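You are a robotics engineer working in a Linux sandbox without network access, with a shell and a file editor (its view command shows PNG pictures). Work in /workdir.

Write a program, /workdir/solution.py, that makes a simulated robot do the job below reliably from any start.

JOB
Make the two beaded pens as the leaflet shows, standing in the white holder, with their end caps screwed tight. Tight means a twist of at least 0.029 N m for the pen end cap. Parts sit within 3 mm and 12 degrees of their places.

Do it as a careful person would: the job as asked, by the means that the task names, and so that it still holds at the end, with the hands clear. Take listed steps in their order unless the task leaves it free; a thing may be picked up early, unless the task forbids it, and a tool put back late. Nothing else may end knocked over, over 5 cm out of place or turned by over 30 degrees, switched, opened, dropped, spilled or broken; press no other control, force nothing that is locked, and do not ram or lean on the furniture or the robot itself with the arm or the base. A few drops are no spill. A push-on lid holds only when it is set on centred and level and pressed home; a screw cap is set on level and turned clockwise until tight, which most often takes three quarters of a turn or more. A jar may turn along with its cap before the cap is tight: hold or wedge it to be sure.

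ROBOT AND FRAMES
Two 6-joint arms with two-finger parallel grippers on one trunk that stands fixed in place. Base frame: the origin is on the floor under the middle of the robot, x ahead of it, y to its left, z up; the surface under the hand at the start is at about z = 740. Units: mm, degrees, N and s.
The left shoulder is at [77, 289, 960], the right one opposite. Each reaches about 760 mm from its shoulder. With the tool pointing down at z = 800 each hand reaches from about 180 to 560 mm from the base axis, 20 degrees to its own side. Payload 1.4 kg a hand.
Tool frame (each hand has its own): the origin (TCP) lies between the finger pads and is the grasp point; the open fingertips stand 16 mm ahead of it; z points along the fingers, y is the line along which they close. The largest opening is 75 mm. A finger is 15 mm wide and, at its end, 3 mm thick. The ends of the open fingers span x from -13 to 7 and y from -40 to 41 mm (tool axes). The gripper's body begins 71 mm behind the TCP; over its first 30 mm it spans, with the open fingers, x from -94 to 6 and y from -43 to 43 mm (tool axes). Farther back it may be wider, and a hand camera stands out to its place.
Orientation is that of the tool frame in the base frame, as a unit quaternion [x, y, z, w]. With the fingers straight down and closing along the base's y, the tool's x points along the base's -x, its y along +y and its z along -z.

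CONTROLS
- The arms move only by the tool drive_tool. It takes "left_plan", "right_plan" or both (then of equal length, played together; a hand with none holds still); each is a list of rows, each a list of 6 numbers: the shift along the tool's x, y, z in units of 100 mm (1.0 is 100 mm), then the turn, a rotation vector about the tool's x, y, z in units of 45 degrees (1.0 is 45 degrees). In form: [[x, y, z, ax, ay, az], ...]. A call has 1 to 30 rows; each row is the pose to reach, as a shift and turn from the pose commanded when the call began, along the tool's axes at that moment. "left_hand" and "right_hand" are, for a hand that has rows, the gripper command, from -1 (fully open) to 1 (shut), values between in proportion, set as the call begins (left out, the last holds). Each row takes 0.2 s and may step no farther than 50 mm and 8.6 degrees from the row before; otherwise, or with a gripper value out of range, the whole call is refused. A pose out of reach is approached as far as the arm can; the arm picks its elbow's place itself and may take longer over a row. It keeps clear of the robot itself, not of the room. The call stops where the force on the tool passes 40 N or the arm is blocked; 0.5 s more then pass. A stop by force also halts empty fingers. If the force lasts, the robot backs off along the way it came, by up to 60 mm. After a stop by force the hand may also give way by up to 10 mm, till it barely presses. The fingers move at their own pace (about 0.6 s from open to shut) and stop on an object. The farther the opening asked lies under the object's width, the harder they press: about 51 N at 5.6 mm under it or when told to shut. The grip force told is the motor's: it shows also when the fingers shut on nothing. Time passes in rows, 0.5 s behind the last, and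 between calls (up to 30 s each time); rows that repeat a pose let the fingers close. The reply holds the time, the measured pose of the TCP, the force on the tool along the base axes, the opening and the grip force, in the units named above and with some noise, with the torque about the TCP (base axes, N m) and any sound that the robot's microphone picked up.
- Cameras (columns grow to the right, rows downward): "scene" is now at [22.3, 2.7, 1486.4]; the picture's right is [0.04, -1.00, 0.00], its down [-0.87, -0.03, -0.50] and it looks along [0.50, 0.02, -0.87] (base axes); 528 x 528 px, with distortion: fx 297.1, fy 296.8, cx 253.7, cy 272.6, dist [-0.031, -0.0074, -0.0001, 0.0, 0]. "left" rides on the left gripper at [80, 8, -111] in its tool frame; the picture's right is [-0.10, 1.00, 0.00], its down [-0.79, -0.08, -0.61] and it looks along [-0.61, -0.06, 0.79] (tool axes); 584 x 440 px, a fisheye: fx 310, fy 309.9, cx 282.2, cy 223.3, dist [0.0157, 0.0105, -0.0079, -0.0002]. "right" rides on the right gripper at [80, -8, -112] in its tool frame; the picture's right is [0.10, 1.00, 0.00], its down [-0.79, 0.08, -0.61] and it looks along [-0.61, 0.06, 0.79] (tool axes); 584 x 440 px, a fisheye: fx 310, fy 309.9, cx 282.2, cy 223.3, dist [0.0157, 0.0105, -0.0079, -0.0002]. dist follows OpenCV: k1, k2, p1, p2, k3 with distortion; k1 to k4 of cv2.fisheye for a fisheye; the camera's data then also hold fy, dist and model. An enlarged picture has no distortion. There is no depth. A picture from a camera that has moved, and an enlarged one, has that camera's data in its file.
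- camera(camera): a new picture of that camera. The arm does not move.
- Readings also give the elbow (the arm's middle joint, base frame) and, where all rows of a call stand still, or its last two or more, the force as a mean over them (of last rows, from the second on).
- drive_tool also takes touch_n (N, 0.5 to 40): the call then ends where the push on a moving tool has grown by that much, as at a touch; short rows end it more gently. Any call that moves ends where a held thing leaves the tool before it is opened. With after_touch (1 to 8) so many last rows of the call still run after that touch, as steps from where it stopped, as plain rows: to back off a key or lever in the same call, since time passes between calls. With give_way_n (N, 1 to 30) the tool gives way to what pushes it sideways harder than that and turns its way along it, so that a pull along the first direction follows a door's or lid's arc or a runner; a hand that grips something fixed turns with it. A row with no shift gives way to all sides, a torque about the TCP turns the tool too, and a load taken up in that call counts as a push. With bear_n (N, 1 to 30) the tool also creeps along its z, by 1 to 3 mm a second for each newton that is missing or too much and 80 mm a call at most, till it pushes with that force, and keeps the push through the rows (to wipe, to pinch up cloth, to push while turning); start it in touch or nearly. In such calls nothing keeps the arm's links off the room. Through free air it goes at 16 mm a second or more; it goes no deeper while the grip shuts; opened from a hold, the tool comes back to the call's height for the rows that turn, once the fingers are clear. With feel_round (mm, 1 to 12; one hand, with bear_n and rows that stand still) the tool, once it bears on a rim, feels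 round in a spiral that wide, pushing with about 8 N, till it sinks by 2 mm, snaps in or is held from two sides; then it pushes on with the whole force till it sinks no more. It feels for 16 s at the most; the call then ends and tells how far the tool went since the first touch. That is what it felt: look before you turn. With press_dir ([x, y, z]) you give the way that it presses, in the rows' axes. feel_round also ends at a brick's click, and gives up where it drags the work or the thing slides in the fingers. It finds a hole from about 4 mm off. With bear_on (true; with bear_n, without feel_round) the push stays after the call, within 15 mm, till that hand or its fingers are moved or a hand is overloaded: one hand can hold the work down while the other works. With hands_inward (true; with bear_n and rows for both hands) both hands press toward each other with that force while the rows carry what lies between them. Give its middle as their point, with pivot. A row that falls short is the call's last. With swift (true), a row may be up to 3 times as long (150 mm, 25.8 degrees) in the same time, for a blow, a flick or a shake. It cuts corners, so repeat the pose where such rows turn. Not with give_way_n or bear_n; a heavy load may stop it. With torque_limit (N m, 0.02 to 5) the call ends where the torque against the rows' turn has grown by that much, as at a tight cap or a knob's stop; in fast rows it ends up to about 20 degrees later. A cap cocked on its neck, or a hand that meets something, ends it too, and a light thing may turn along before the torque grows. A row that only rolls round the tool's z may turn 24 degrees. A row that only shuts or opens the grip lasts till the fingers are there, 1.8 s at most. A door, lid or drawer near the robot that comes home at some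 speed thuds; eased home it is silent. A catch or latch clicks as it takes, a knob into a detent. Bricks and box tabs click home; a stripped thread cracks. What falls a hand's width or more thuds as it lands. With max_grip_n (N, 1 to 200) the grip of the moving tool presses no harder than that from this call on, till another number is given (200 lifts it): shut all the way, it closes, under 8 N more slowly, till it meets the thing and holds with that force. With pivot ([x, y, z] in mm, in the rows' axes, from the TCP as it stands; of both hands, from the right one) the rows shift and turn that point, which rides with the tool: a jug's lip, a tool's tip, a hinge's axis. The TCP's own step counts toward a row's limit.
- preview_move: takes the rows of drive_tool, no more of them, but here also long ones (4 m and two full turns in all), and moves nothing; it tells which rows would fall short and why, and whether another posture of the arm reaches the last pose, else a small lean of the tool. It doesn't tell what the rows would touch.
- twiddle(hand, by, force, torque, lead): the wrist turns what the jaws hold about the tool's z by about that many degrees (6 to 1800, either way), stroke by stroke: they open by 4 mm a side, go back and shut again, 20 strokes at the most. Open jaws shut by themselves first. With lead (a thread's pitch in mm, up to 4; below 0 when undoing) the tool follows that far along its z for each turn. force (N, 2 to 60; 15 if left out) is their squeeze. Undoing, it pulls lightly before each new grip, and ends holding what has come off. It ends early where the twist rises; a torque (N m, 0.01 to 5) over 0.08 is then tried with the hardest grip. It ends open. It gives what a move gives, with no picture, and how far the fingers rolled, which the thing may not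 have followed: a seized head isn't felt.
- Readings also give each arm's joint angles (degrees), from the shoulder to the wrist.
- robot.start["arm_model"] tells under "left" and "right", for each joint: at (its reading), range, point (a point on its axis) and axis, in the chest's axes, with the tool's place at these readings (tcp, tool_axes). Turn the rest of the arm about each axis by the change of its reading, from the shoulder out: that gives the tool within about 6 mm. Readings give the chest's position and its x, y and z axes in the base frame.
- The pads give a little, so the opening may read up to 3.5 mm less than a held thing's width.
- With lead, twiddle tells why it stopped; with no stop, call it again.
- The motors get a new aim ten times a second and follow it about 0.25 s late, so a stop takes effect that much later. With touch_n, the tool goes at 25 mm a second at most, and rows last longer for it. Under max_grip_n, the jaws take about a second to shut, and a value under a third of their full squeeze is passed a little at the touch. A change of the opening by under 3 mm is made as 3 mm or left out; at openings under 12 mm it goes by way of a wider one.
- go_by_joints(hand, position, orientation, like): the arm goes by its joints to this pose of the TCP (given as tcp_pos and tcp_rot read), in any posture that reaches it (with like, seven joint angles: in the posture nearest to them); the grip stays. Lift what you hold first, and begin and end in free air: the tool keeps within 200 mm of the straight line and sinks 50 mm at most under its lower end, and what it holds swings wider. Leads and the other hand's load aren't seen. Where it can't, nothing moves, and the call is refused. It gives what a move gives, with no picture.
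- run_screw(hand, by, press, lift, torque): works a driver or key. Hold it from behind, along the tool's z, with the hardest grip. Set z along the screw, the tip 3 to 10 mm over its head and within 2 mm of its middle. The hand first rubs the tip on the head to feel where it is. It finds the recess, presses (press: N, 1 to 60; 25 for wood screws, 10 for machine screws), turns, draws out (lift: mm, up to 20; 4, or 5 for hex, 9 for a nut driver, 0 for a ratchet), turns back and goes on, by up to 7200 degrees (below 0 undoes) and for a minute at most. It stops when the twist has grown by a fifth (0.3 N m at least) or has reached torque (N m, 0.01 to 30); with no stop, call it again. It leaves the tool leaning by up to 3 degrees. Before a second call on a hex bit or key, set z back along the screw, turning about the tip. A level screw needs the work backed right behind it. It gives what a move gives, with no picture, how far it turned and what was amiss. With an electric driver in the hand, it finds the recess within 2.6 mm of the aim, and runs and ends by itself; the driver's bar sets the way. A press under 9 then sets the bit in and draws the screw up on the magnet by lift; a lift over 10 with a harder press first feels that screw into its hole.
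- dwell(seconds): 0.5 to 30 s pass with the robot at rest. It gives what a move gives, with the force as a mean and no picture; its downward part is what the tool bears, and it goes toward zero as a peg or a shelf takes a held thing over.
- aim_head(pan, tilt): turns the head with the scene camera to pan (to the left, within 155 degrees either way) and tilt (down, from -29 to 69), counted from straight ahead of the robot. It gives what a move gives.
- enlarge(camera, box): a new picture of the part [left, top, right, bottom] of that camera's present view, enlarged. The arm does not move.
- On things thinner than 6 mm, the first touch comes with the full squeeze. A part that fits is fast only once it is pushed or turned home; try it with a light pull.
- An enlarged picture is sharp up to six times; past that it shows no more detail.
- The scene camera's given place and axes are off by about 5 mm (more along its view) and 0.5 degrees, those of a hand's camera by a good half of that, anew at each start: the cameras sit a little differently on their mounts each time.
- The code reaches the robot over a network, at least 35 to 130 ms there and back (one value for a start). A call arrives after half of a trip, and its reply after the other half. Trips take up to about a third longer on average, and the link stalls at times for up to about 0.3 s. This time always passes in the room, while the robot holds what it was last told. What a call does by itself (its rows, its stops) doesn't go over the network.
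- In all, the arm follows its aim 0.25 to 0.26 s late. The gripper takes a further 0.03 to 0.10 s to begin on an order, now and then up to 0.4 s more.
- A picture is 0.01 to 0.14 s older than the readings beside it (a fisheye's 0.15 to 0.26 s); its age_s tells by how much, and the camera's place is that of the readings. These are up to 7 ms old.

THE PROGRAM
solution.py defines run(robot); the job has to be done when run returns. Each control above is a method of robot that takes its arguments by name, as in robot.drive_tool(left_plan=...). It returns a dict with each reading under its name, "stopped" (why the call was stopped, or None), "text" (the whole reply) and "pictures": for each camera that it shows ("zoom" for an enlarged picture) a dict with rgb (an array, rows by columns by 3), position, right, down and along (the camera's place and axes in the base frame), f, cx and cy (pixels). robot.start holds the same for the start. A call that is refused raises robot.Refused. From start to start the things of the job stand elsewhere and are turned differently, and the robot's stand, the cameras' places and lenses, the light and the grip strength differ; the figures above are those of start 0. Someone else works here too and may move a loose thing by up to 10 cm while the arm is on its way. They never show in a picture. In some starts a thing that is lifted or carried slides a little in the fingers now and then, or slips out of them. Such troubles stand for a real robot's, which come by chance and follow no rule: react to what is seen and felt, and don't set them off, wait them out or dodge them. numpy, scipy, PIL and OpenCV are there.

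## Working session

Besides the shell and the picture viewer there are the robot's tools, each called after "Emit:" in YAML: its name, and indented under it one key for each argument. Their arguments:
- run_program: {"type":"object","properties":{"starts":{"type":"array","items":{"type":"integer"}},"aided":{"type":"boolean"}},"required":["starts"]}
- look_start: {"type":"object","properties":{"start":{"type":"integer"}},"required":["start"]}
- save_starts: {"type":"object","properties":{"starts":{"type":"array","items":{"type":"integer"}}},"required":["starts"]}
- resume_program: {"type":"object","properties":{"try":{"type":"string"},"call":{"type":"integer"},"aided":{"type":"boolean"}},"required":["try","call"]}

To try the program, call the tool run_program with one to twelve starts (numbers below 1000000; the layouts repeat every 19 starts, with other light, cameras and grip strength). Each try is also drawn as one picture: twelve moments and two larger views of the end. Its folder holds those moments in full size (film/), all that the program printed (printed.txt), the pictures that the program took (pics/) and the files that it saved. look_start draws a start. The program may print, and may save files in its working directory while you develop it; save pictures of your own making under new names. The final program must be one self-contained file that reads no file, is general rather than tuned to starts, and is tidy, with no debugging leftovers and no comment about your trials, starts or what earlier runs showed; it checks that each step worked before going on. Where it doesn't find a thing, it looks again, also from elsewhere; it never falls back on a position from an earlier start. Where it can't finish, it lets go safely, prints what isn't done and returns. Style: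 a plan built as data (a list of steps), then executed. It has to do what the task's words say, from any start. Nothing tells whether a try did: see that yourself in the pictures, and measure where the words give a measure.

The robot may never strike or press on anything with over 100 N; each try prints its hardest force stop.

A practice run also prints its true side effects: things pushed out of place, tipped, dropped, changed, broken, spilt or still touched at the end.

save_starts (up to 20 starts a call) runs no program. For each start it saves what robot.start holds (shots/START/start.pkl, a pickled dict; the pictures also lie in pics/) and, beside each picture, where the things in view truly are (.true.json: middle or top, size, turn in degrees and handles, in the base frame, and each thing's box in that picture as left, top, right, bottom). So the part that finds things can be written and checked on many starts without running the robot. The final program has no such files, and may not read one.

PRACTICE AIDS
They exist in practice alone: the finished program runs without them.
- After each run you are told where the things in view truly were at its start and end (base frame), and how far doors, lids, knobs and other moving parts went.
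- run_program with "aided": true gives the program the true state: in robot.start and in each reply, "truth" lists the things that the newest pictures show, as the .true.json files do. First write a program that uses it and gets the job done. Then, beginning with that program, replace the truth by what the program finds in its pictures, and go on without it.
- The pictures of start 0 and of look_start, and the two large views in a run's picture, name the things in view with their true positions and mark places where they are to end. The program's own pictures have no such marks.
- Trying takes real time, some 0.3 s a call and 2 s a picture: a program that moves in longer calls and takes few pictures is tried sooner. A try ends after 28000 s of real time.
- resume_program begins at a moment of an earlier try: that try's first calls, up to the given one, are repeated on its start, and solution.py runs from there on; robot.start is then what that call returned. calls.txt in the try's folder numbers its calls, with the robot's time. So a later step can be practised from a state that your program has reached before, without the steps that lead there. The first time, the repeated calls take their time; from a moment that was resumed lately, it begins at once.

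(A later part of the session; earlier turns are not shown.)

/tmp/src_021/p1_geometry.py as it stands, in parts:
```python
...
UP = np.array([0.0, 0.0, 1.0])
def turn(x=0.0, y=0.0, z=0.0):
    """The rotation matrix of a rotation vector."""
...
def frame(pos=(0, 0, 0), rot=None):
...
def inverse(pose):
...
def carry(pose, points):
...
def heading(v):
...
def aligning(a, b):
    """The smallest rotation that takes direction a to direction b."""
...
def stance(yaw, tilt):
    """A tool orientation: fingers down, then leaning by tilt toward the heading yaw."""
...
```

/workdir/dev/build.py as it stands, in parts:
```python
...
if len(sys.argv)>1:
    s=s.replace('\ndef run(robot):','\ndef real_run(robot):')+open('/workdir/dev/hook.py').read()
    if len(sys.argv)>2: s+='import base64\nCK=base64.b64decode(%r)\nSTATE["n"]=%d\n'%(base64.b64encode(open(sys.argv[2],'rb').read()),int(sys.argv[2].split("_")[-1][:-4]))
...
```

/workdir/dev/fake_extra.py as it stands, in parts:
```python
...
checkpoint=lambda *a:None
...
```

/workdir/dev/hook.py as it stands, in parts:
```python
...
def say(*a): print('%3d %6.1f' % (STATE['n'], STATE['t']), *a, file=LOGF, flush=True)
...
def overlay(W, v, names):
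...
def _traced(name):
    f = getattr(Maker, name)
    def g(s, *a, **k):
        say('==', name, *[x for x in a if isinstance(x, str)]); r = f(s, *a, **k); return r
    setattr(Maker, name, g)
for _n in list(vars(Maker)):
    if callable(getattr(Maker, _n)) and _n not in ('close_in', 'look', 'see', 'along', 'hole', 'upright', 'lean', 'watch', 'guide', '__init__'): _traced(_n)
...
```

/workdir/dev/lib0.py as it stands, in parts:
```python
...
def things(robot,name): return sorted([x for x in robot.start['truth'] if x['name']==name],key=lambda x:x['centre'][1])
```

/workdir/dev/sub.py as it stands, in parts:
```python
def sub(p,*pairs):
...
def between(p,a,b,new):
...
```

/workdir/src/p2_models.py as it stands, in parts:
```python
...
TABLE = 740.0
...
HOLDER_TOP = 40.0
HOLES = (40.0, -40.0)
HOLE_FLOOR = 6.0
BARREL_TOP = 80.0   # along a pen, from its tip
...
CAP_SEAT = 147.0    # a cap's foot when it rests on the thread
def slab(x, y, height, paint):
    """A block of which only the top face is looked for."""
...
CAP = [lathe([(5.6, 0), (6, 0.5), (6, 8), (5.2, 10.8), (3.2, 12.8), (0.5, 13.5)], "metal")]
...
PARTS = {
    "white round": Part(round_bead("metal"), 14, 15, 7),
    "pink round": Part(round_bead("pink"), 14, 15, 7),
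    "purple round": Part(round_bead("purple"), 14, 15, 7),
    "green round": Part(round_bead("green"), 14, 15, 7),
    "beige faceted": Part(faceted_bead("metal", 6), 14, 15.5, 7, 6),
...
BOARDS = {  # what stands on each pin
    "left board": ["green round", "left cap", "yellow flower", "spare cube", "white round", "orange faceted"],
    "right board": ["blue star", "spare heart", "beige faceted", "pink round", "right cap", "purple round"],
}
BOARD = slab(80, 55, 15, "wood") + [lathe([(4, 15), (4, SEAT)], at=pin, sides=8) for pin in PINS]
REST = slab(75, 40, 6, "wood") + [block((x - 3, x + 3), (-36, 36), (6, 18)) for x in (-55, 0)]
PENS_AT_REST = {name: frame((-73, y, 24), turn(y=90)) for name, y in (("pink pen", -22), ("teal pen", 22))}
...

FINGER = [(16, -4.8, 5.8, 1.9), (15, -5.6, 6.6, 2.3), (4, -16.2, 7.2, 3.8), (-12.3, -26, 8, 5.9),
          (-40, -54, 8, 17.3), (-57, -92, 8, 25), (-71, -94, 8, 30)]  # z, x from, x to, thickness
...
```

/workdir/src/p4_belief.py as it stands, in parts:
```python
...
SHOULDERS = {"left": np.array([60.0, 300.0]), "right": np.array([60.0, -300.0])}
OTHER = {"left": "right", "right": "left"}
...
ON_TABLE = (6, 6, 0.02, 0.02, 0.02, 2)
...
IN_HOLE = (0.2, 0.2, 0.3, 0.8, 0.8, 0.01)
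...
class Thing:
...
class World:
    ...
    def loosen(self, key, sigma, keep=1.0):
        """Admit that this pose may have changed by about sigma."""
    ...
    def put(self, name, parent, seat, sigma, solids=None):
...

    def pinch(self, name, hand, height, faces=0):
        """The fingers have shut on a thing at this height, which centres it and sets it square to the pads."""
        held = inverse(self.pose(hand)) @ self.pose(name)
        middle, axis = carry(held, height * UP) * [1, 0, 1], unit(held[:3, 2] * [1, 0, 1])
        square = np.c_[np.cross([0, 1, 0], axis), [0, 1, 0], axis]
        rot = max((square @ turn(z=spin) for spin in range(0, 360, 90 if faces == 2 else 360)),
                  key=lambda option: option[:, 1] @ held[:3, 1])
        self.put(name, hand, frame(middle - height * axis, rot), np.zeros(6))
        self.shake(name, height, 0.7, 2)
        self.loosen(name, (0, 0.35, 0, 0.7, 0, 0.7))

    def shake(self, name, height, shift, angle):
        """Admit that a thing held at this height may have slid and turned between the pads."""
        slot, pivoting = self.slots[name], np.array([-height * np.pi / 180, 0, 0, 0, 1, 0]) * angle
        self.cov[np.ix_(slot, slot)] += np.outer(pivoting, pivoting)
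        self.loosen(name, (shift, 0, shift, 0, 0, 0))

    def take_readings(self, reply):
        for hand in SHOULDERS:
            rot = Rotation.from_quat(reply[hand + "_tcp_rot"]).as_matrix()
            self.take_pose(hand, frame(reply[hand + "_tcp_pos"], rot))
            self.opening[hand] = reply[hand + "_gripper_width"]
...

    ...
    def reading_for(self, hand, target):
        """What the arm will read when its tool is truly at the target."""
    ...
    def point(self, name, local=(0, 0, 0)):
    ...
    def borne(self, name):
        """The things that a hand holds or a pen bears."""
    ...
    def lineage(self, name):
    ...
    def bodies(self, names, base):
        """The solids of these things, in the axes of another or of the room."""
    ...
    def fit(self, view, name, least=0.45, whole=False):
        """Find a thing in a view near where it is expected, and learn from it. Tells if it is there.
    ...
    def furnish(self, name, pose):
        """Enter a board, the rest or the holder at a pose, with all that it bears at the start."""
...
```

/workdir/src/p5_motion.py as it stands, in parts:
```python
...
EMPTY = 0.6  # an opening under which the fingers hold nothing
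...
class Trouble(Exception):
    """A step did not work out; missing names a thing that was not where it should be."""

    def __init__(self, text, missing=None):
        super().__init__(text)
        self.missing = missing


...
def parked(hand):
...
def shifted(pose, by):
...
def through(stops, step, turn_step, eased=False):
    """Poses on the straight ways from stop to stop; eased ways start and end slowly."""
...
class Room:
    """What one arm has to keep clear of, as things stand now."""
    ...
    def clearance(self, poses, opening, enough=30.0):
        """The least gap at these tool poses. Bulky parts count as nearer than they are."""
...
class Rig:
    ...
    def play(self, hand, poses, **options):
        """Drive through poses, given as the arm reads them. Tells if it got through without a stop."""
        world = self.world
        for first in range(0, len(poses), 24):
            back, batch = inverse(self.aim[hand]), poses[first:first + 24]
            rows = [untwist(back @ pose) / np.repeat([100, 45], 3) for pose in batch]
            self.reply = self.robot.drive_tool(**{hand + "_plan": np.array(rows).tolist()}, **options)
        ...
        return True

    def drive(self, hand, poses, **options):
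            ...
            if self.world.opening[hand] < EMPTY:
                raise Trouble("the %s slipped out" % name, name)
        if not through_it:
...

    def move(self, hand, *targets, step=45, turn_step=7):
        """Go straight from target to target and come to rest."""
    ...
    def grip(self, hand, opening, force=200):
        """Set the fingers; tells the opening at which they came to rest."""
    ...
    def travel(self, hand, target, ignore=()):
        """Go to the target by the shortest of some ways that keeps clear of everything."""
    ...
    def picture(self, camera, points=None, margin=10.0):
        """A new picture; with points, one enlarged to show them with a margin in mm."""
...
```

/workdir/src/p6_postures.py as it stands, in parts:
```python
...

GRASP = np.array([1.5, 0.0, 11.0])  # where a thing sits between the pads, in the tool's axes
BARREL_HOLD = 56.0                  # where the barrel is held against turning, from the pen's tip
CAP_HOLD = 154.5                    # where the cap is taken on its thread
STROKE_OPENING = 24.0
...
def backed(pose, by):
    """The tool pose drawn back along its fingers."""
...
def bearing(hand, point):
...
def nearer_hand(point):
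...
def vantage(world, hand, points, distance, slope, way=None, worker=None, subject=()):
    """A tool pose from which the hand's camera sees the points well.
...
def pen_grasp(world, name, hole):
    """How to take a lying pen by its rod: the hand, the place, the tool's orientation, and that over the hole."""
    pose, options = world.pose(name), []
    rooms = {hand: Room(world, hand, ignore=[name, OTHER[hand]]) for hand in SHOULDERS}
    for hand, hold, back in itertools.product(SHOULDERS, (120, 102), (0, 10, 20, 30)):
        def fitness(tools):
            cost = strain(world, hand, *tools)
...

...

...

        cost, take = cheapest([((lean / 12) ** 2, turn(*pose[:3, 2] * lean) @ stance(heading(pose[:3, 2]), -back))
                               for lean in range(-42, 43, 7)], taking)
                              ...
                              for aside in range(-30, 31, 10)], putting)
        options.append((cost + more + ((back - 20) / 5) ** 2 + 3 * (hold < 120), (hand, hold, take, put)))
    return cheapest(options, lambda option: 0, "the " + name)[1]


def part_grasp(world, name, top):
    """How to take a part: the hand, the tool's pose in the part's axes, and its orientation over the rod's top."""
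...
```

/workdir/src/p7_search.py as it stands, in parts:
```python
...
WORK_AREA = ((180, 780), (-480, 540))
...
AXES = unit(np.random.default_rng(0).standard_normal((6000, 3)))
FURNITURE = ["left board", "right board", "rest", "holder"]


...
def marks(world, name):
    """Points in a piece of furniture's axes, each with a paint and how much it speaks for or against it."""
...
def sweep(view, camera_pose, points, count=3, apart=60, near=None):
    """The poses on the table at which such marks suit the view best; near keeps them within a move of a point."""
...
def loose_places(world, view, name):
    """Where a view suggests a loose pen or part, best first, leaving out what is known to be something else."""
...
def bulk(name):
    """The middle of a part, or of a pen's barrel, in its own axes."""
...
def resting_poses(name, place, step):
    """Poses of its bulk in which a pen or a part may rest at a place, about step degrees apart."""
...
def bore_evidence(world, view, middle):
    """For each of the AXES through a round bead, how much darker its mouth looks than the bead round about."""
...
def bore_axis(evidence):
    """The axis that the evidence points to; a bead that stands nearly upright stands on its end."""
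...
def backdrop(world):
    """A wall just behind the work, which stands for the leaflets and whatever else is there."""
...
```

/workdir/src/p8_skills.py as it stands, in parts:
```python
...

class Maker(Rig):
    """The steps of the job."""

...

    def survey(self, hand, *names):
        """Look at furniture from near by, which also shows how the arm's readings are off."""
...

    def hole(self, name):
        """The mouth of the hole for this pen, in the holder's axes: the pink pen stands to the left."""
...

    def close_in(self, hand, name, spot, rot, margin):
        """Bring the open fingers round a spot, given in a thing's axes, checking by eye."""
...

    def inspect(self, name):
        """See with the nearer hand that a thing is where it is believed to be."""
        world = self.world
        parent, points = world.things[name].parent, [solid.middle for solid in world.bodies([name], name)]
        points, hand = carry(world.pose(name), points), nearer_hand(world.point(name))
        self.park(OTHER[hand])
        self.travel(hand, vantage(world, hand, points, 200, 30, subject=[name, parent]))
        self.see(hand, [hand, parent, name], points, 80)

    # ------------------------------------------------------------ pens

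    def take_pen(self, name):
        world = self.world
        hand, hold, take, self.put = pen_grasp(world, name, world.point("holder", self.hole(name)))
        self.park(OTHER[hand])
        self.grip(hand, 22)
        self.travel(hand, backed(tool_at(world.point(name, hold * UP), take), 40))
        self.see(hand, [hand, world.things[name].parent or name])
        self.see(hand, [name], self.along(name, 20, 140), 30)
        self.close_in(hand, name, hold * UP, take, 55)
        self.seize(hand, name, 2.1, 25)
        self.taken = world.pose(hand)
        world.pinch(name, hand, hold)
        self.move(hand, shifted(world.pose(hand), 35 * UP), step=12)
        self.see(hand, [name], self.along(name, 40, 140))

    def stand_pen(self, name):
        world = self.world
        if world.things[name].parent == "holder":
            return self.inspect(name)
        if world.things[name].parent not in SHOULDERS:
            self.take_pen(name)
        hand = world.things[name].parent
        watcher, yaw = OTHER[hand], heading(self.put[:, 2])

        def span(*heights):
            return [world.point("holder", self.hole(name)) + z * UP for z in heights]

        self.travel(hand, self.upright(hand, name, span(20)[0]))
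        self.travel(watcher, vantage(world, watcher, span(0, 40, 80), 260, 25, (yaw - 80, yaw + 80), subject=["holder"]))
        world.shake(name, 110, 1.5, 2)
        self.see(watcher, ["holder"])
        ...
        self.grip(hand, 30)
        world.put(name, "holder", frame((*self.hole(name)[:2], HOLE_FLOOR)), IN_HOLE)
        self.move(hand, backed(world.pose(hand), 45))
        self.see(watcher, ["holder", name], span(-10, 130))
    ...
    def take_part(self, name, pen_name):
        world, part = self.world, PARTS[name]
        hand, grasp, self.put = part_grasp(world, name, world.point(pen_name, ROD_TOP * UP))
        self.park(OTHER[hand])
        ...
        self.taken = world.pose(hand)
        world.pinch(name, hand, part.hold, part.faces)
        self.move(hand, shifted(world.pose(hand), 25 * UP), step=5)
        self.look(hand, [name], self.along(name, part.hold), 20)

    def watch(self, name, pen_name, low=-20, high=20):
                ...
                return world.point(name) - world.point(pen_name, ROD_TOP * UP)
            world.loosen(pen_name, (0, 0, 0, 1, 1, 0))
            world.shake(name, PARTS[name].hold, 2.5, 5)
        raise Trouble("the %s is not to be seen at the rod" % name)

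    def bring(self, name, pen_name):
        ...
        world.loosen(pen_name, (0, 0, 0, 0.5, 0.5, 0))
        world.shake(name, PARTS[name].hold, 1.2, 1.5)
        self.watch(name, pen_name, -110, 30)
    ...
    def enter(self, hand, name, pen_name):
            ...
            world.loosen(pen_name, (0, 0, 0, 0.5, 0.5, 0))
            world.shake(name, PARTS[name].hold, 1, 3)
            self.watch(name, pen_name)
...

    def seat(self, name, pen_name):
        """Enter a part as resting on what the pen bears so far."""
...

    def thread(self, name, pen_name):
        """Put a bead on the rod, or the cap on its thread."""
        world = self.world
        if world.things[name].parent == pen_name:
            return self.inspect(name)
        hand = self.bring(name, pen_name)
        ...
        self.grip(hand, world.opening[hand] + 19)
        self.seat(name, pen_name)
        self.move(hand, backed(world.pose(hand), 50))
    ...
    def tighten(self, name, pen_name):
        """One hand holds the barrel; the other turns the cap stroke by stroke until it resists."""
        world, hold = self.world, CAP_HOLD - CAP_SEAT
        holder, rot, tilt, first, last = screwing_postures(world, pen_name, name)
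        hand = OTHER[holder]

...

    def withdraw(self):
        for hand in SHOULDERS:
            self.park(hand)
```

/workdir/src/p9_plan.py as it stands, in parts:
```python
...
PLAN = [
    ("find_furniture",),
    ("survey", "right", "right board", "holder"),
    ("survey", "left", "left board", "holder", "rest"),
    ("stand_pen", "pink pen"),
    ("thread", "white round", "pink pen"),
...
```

View /tmp/m0.png

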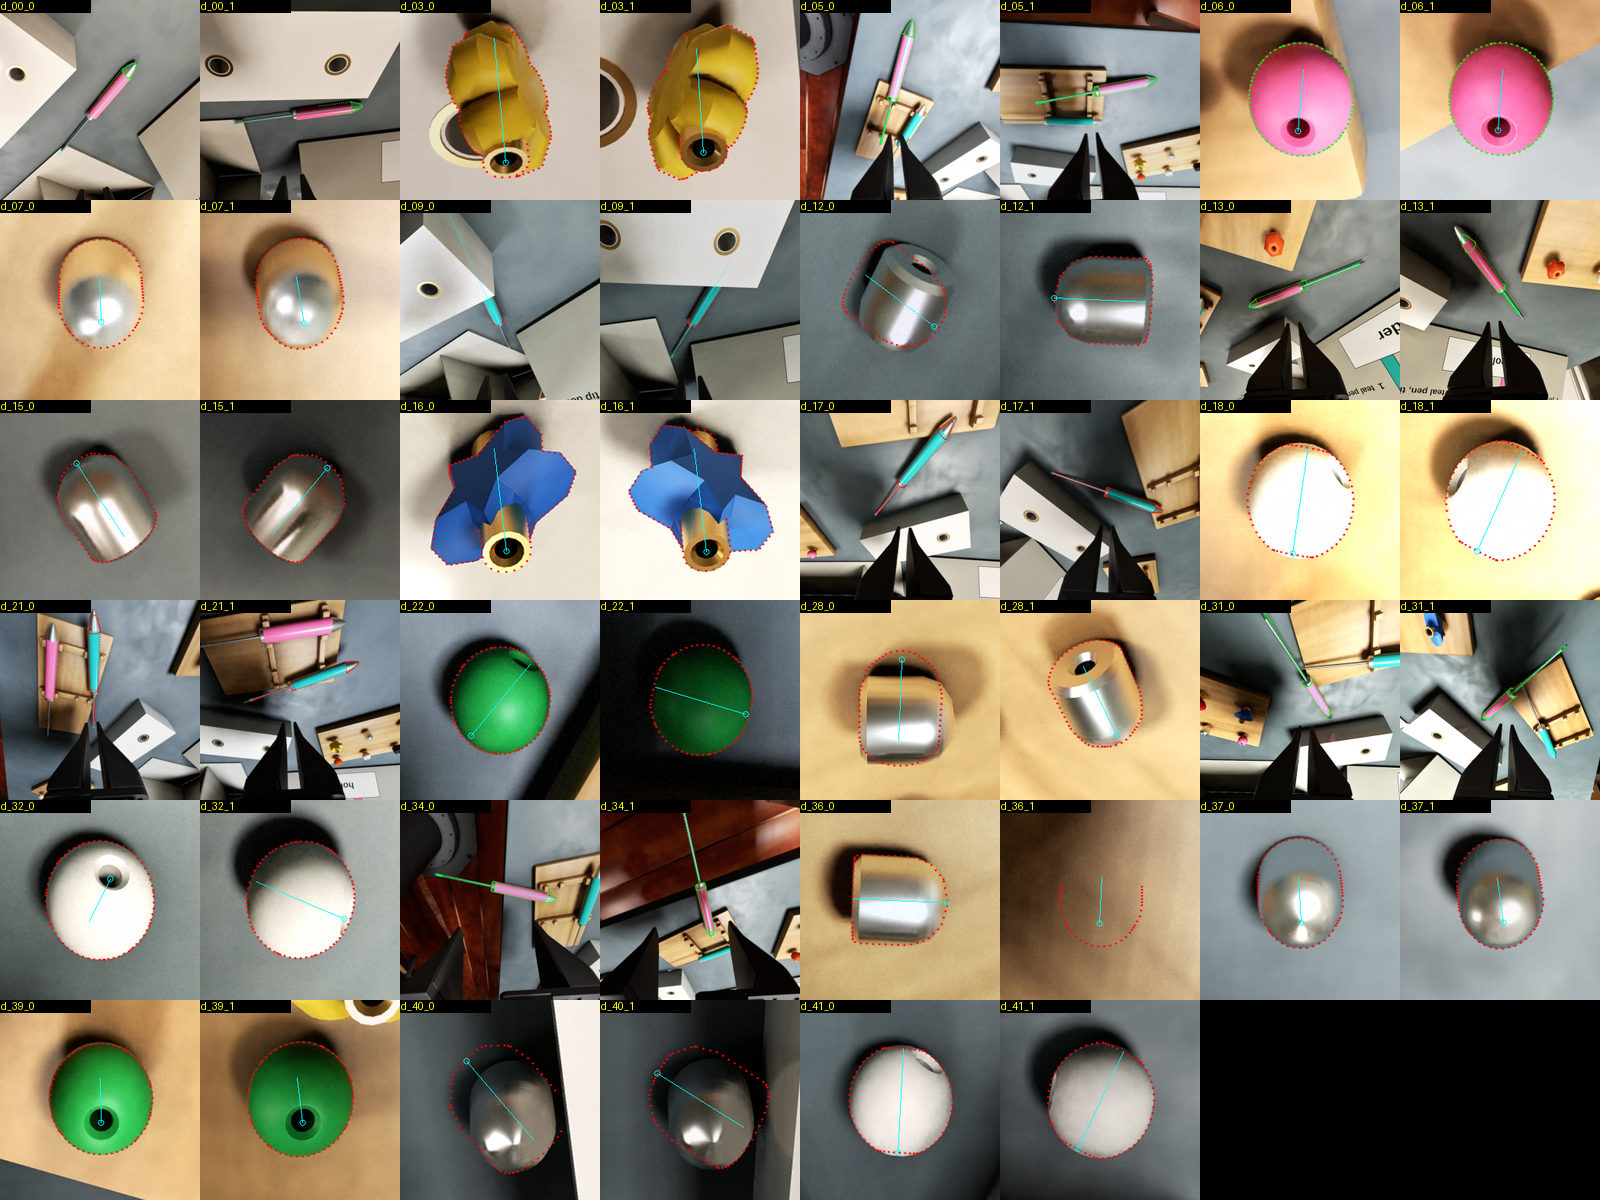

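```bash
cd /workdir; cat > /tmp/e3.py <<'E'
exec(open('dev/sub.py').read())
import re
sub('p6_postures.py',("GRASP = np.array([1.5, 0.0, 11.0])  # where a thing sits between the pads, in the tool's axes\n",""),
 ('''BARREL_HOLD = 56.0                  # where''','''BARREL_HOLD = 56.0  # where'''),('''CAP_HOLD = 154.5                    # where''','''CAP_HOLD = 154.5    # where'''),
 ("itertools.product(SHOULDERS, (120, 102), (0, 10, 20, 30))","itertools.product(SHOULDERS, (120, 102, 91, 136), (0, 10, 20, 30))"),
 ("turn(*pose[:3, 2] * lean) @ stance(heading(pose[:3, 2]), -back))","turn(*axis * lean) @ slope @ stance(heading(axis), -back))"),
 ("    pose, options = world.pose(name), []\n","    pose, options = world.pose(name), []\n    axis = pose[:3, 2]\n    slope = aligning(axis * [1, 1, 0], axis)\n"),
 ("3 * (hold < 120)","(hold - 116) ** 2 / 50"))
sub('p2_models.py',("FINGER = [","GRASP = np.array([1.5, 0.0, 11.0])  # where a thing sits between the pads, in the tool's axes\nFINGER = ["))
between('p4_belief.py','    def shake(','    def take_readings(','''    def shake(self, name, shift, angle):
        """Admit that a held thing may have slid and turned between the pads."""
        slot, tool = self.slots[name], inverse(self.pose(name)) @ self.pose(self.things[name].parent)
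        x, y, z = tool[:3, :3].T
        ways = np.array([np.r_[shift * x, 0, 0, 0], np.r_[shift * z, 0, 0, 0],
                         angle * np.r_[np.radians(np.cross(carry(tool, GRASP), y)), y]])
        self.cov[np.ix_(slot, slot)] += ways.T @ ways

    def doubt(self, name):
        """Admit that a thing is not quite where it was believed to be."""
        if self.things[name].parent in SHOULDERS:
            self.shake(name, 3, 7)
        elif name in FURNITURE:
            self.loosen(name, (2, 2, 0, 0, 0, 1))
        elif self.things[name].parent == "holder":
            self.loosen(name, (0.3, 0.3, 0.3, 1, 1, 0))
        else:
            self.loosen(name, (2, 2, 2, 1, 1, 1))

''')
sub('p4_belief.py',("self.shake(name, height, 0.7, 2)","self.shake(name, 0.7, 2)"))
sub('p7_search.py',('FURNITURE = ["left board", "right board", "rest", "holder"]\n',''))
sub('p2_models.py',('BOARD = slab(','FURNITURE = [*BOARDS, "rest", "holder"]\nBOARD = slab('))
sub('p5_motion.py',('''    """A step did not work out; missing names a thing that was not where it should be."""

    def __init__(self, text, missing=None):
        super().__init__(text)
        self.missing = missing
''','''    """A step did not work out."""
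'''),('slipped out" % name, name)','slipped out" % name)'))
between('p8_skills.py','class Maker(Rig):','    def survey(','''class Finder(Rig):
    """Looking for things."""

    def __init__(self, robot):
        super().__init__(robot)
        for name in FURNITURE:
            self.world.furnish(name, frame())

    def along(self, name, *heights):
        return [self.world.point(name, height * UP) for height in heights]

    def park(self, hand):
        if np.linalg.norm(self.world.point(hand) - parked(hand)[:3, 3]) > 30:
            self.travel(hand, parked(hand))

    def look(self, camera, names, points=None, margin=10.0, least=0.42):
        """Take a picture and fit these things in it. Tells for each whether it was found."""
        view = self.picture(camera, points, margin)
        return [self.world.fit(view, name, least, whole=name in FURNITURE) for name in names]

    def see(self, camera, names, points=None, margin=10.0):
        """Look, where the last of the things has to be found; if it isn't, look again more widely."""
        if not self.look(camera, names, points, margin)[-1]:
            self.world.doubt(names[-1])
            if not self.look(camera, names, points, margin + 10)[-1]:
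                raise Trouble("the %s is not where it was" % names[-1])

    def find(self, name, view, known):
        """Search a view of the table for a piece of furniture and check it in a closer one."""
        world, before = self.world, self.world.pose(name)
        poses = sweep(view, world.pose("scene camera"), marks(world, name), near=before[:3, 3] if known else None)
        for pose in [before] * known + poses:
            if (known or name == "holder") and pose[:3, 0] @ before[:3, 0] < 0:
                pose = pose @ frame(rot=turn(z=180))
            world.put(name, None, pose, (12, 12, 0.02, 0.02, 0.02, 4))
            if self.look("scene", [name], [world.point(name, 20 * UP)], 120, least=0.5)[0]:
                world.loosen(name, (4, 4, 0, 0, 0, 1))
                return True
        world.put(name, None, before, ON_TABLE)
        return False

    def find_furniture(self):
        world, missing, known = self.world, FURNITURE, "backdrop" in self.world.things
        for hand in SHOULDERS:
            self.park(hand)
        for pan, tilt in ((0, 58), (25, 50), (-25, 50)):
            self.robot.aim_head(pan=pan, tilt=tilt)
            self.picture("scene")
            view = self.picture("scene", [(*corner, TABLE) for corner in itertools.product(*WORK_AREA)], 0)
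            missing = [name for name in missing if not self.find(name, view, known)]
            if not missing:
                break
        if not known:
            if missing:
                raise Trouble("the %s is not to be found" % missing[0])
            pose, solids = backdrop(world)
            world.put("backdrop", None, pose, np.zeros(6), solids)

''')
between('p8_skills.py','    def hole(','    def close_in(','''    def inspect(self, name):
        """Tells whether a pen or a part is where it is believed to be, looking from up to two sides."""
        world, parent = self.world, self.world.things[name].parent
        hand, points = nearer_hand(world.point(name)), [solid.middle for solid in world.bodies([name], None)]
        self.park(OTHER[hand])
        for aside in (-30, 30):
            self.travel(hand, vantage(world, hand, points, 200, 25 if points[0][2] > TABLE + 60 else 45,
                                      [bearing(hand, points[0]) + aside], subject=[name, parent]))
            self.look(hand, [hand] + [other for other in world.lineage(name) if other in FURNITURE])
            if self.look(hand, [parent] * (parent in PENS_AT_REST) + [name], points, 50, least=0.58)[-1]:
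                return True
        return False

    def examine(self, name, place):
        """Look at a place from several sides. Tells whether the loose thing is there, and learns how it lies."""
        world, hand = self.world, nearer_hand(place[:3, 3])
        guesses, evidence = [(0, pose) for pose in resting_poses(name, place, 30)], 0
        self.park(OTHER[hand])
        for count, (aside, slope) in enumerate(((0, 65), (-55, 40), (55, 40), (0, 35))):
            middle = guesses[0][1][:3, 3]
            self.travel(hand, vantage(world, hand, [middle], 170 if name in PARTS else 230, slope,
                                      [bearing(hand, middle) + aside]))
            self.look(hand, [hand, min(FURNITURE, key=lambda other: np.linalg.norm(world.point(other) - middle))])
            view = self.picture(hand, [middle], 28 if name in PARTS else 110)
            guesses = refined(world, view, name, guesses)[:14]
            score, pose = guesses[0]
            if score < 0.04 + 0.13 * count:
                return False
            if name.endswith("round"):
                evidence += bore_evidence(world, view, pose[:3, 3])
                pose = frame(pose[:3, 3], aligning(UP, bore_axis(evidence)))
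        world.put(name, None, pose @ frame(-bulk(name)), (2, 2, 2, *[0.5 if name.endswith("round") else 2.5] * 3))
        return True

    def retrieve(self, name):
        """Search for a pen or a part that has fallen or been moved: from the head, then from a hand."""
        world = self.world
        last = np.r_[world.point(name, bulk(name))[:2], TABLE + 15]
        hand = nearer_hand(last)
        for camera, value in (("scene", 130), (hand, 0), ("scene", 400), (hand, -50), (hand, 50)):
            self.park(OTHER[hand])
            if camera == "scene":
                self.park(hand)
                view = self.picture(camera, [last], value)
            else:
                self.travel(hand, vantage(world, hand, [last], 260, 65, [bearing(hand, last) + value]))
                view = self.picture(hand)
            places = [(*refined(world, view, name, [(0, pose) for pose in resting_poses(name, place, 90)])[0], place)
                      for place in itertools.islice(loose_places(world, view, name), 10)]
            for score, pose, place in sorted(places, key=lambda found: -found[0])[:2]:
                if score > 0.05 and self.examine(name, frame(pose[:3, 3], place[:3, :3])):
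                    return
        raise Trouble("the %s is not to be found" % name)


class Maker(Finder):
    """The steps of the job."""

    def __init__(self, robot):
        super().__init__(robot)
        self.holes = {}    # for each pen, the mouth of its hole in the holder's axes
        self.put = None    # the orientation in which the thing in hand is to be brought
        self.taken = None  # the pose in which the hand took it

    def hole(self, name):
        """The mouth of the hole for this pen, in the holder's axes: the pink pen stands to the left."""
        if not self.holes:
            holes = [np.array([x, 0, HOLDER_TOP]) for x in HOLES]
            self.holes = dict(zip(PENS_AT_REST, sorted(holes, key=lambda hole: -self.world.point("holder", hole)[1])))
        return self.holes[name]

    def land(self, name, base):
        """Enter a pen as standing in the holder, or a part as resting on what its pen bears so far."""
        world = self.world
        if base == "holder":
            return world.put(name, base, frame((*self.hole(name)[:2], HOLE_FLOOR)), IN_HOLE)
        height = CAP_SEAT if PARTS[name].solids is CAP else BARREL_TOP + sum(PARTS[n].height for n in world.borne(base))
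        spin = heading((inverse(world.pose(base)) @ world.pose(name))[:2, 0])
        world.put(name, base, frame(height * UP, turn(z=spin)), (0.4, 0.4, 0.4, 2, 2, 15))

''')
s=open('src/p8_skills.py').read()
i=s.index('    def inspect(',s.index('class Maker')); j=s.index('    # ------------------------------------------------------------ pens'); s=s[:i]+s[j:]
i=s.index('    def seat('); j=s.index('    def thread('); s=s[:i]+s[j:]
open('src/p8_skills.py','w').write(s)
sub('p8_skills.py',
 ("        world = self.world\n        hand, hold, take, self.put = pen_grasp(","        world = self.world\n        if world.lost(name):\n            self.retrieve(name)\n        hand, hold, take, self.put = pen_grasp("),
 ("        hand, grasp, self.put = part_grasp(","        if world.lost(name):\n            self.retrieve(name)\n        loose = world.things[name].parent is None\n        hand, grasp, self.put = part_grasp("),
 ("        world.pinch(name, hand, part.hold, part.faces)\n","        world.pinch(name, hand, part.hold, part.faces)\n        if loose and part.faces:\n            world.loosen(name, (0.7, 0.7, 0.7, 4, 4, 4))\n"),
 ('''        if world.things[name].parent == "holder":
            return self.inspect(name)''','''        if world.things[name].parent == "holder":
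            return'''),
 ('''        if world.things[name].parent == pen_name:
            return self.inspect(name)''','''        if world.things[name].parent == pen_name:
            return'''),
 ("world.shake(name, 110, 1.5, 2)","world.shake(name, 1.5, 2)"),
 ('''        world.put(name, "holder", frame((*self.hole(name)[:2], HOLE_FLOOR)), IN_HOLE)\n''','''        self.land(name, "holder")\n'''),
 ("            world.loosen(pen_name, (0, 0, 0, 1, 1, 0))\n            world.shake(name, PARTS[name].hold, 2.5, 5)\n","            world.doubt(pen_name)\n            world.doubt(name)\n"),
 ("world.shake(name, PARTS[name].hold, 1.2, 1.5)","world.shake(name, 1.2, 1.5)"),("world.shake(name, PARTS[name].hold, 1, 3)","world.shake(name, 1, 3)"),
 ("self.seat(name, pen_name)","self.land(name, pen_name)"),
 ("        world, hold = self.world, CAP_HOLD - CAP_SEAT\n","        world, hold = self.world, CAP_HOLD - CAP_SEAT\n        self.thread(name, pen_name)\n"),
 ('''    def withdraw(self):
        for hand in SHOULDERS:
            self.park(hand)
''','''    # ------------------------------------------------------------ getting clear

    def disengage(self):
        """Ease off, let go of what stands, and draw both hands out of the work."""
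        world = self.world
        for hand in SHOULDERS:
            self.play(hand, through([self.aim[hand], world.read_pose[hand]], 10, 5))
        for hand in sorted(SHOULDERS, key=lambda hand: -world.point(hand)[2]):
            if world.borne(hand):
                self.play(hand, through([self.aim[hand], shifted(self.aim[hand], 40 * UP)], 6, 5))
            elif Room(world, hand).clearance([world.pose(hand)], world.opening[hand]) < 15:
                self.grip(hand, max(world.opening[hand], 26))
                self.play(hand, through([self.aim[hand], backed(self.aim[hand], 45)], 12, 5))

    def recover(self, name=None, base="holder", *_):
        """After a trouble with a thing that is to go on a base: get clear, and see where everything is now."""
        world, movable = self.world, name in PARTS or name in PENS_AT_REST
        if movable and world.things[name].parent in SHOULDERS and world.opening[world.things[name].parent] < EMPTY:
            foot = world.point(name)
            self.land(name, base)
            if np.linalg.norm((world.point(name) - foot)[:2]) > 8:
                world.lose(name, foot)
        self.disengage()
        self.find_furniture()
        if movable and world.things[name].parent not in SHOULDERS and not world.lost(name) and not self.inspect(name):
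            world.lose(name, world.point(name))

    def withdraw(self):
        for hand in SHOULDERS:
            self.park(hand)

    def give_up(self):
        """Set down what a hand still holds where it was taken, and withdraw."""
        world = self.world
        self.disengage()
        for hand in SHOULDERS:
            for name in world.borne(hand):
                if world.opening[hand] > EMPTY:
                    self.travel(hand, shifted(self.taken, 30 * UP))
                    self.play(hand, through([self.aim[hand], world.reading_for(hand, self.taken)], 3, 5), touch_n=6)
                    self.grip(hand, world.opening[hand] + 14)
                world.lose(name, world.point(name))
                self.move(hand, backed(world.pose(hand), 45))
        self.withdraw()
'''))
sub('p4_belief.py',('''    def pinch(''','''    def lose(self, name, point):
        """Until it is found again, a thing is kept out of the way, on the floor under the point where it was."""
        self.put(name, None, frame(point * [1, 1, 0]), np.zeros(6))

    def lost(self, name):
        return self.point(name)[2] < TABLE / 2

    def pinch('''))
open('src/p9_plan.py','a').write('''ATTEMPTS = 6


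def carry_out(maker, step, troubles):
    """Do a step of the plan, recovering from troubles. Tells whether it got done."""
    skill, *things = step
    for attempt in range(ATTEMPTS):
        try:
            if attempt:
                maker.recover(*things)
            getattr(maker, skill)(*things)
            return True
        except troubles as trouble:
            print("%s: %s" % (" / ".join(step), trouble))
    return False


def run(robot):
    maker, troubles = Maker(robot), (Trouble, robot.Refused, np.linalg.LinAlgError)
    for done, step in enumerate(PLAN):
        if not carry_out(maker, step, troubles):
            print("Not done:", "; ".join(" / ".join(left) for left in PLAN[done:]))
            carry_out(maker, ("give_up",), troubles)
            return
    print("Both pens are made.")
''')
sub('/workdir/dev/hook.py',('''    f = getattr(Maker, name)
''','''    f = getattr(Maker, name)
'''),("for _n in list(vars(Maker)):","for _n in [*vars(Maker), *vars(Finder)]:"))
E
python3 /tmp/e3.py; cat > dev/x8.py <<'E'
_co=carry_out
def carry_out(m,step,tr):
    r=_co(m,step,tr); checkpoint(m,' '.join(step)); return r
_T=Trouble.__init__
def _ti(s,*a): say('TROUBLE',*a); _T(s,*a)
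Trouble.__init__=_ti
_rf=refined
def refined(W,v,name,g):
    r=_rf(W,v,name,g); say('   refined',v.camera,name,len(g),'%.2f'%r[0][0],r[0][1][:3,3],'axis',r[0][1][:3,2])
    if v.camera!='scene' and v.lens is None:
        old=W.things[name]; W.things[name]=Thing(None,r[0][1]@frame(-bulk(name)),old.solids); cv2.imwrite('ov_%03d.jpg'%STATE['n'],overlay(W,v,[name])[:,:,::-1]); W.things[name]=old
    return r
def main(robot): real_run(robot)
E
python3 dev/build.py x8; sed -i 's/^checkpoint=lambda.*/checkpoint=lambda *a:None/' dev/fake_extra.py; python3 dev/fake.py 0 13; sed -n '/^def pen_grasp/,/^def part_grasp/p' src/p6_postures.py
```

```text
Both pens are made.
0 margin 2 calls 289 pics 162 sim 551 cpu 15  []
Both pens are made.
13 margin 6 calls 296 pics 162 sim 568 cpu 17  [('screwing the cap of the teal pen', 33)]
def pen_grasp(world, name, hole):
    """How to take a lying pen by its rod: the hand, the place, the tool's orientation, and that over the hole."""
    pose, options = world.pose(name), []
    axis = pose[:3, 2]
    slope = aligning(axis * [1, 1, 0], axis)
    rooms = {hand: Room(world, hand, ignore=[name, OTHER[hand]]) for hand in SHOULDERS}
    for hand, hold, back in itertools.product(SHOULDERS, (120, 102, 91, 136), (0, 10, 20, 30)):
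        def fitness(tools):
            cost = strain(world, hand, *tools)
            return cost if cost > 60 else cost + crowding(rooms[hand].clearance(tools, 22) + 2, 10)

        def taking(rot):
            tool = tool_at(carry(pose, hold * UP), rot)
            return fitness([tool, backed(tool, 40)])

        def putting(rot):
            return fitness([tool_at(hole + (hold + height) * UP, rot) for height in (20, -25)])

        cost, take = cheapest([((lean / 12) ** 2, turn(*axis * lean) @ slope @ stance(heading(axis), -back))
                               for lean in range(-42, 43, 7)], taking)
        more, put = cheapest([((aside / 12) ** 2, stance(bearing(hand, hole) + aside, 90 - back))
                              for aside in range(-30, 31, 10)], putting)
        options.append((cost + more + ((back - 20) / 5) ** 2 + (hold - 116) ** 2 / 50, (hand, hold, take, put)))
    return cheapest(options, lambda option: 0, "the " + name)[1]


def part_grasp(world, name, top):
```

```bash
cd /workdir; ls; ls runs | tail -30; wc -l src/*; cat dev/x8.py; cat dev/build.py
```

```text
dev
pics
runs
shots
solution.py
src
start0
019_start46
019_start47
019_start51
019_start56
020_start2
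021_start57
021_start59
021_start61
021_start63
021_start64
021_start65
021_start66
021_start70
022_start57
022_start59
022_start61
022_start64
023_start65
024_start0
024_start1
024_start18
024_start2
024_start3
024_start4
024_start40
024_start5
024_start6
024_start7
024_start8
024_start9
  137 src/p1_geometry.py
  103 src/p2_models.py
  199 src/p3_vision.py
  251 src/p4_belief.py
  212 src/p5_motion.py
  182 src/p6_postures.py
  131 src/p7_search.py
  415 src/p8_skills.py
   49 src/p9_plan.py
 1679 total
_co=carry_out
def carry_out(m,step,tr):
    r=_co(m,step,tr); checkpoint(m,' '.join(step)); return r
_T=Trouble.__init__
def _ti(s,*a): say('TROUBLE',*a); _T(s,*a)
Trouble.__init__=_ti
_rf=refined
def refined(W,v,name,g):
    r=_rf(W,v,name,g); say('   refined',v.camera,name,len(g),'%.2f'%r[0][0],r[0][1][:3,3],'axis',r[0][1][:3,2])
    if v.camera!='scene' and v.lens is None:
        old=W.things[name]; W.things[name]=Thing(None,r[0][1]@frame(-bulk(name)),old.solids); cv2.imwrite('ov_%03d.jpg'%STATE['n'],overlay(W,v,[name])[:,:,::-1]); W.things[name]=old
    return r
def main(robot): real_run(robot)
"build.py [experiment [checkpoint.pkl]] -> solution.py"
import sys,glob,base64
s=''.join(open(f).read() for f in sorted(glob.glob('/workdir/src/p*.py')))
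if len(sys.argv)>1:
    s=s.replace('\ndef run(robot):','\ndef real_run(robot):')+open('/workdir/dev/hook.py').read()
    if len(sys.argv)>2: s+='import base64\nCK=base64.b64decode(%r)\nSTATE["n"]=%d\n'%(base64.b64encode(open(sys.argv[2],'rb').read()),int(sys.argv[2].split("_")[-1][:-4]))
    s+=open(f'/workdir/dev/{sys.argv[1]}.py').read()
compile(s,'solution.py','exec'); open('/workdir/solution.py','w').write(s)
```

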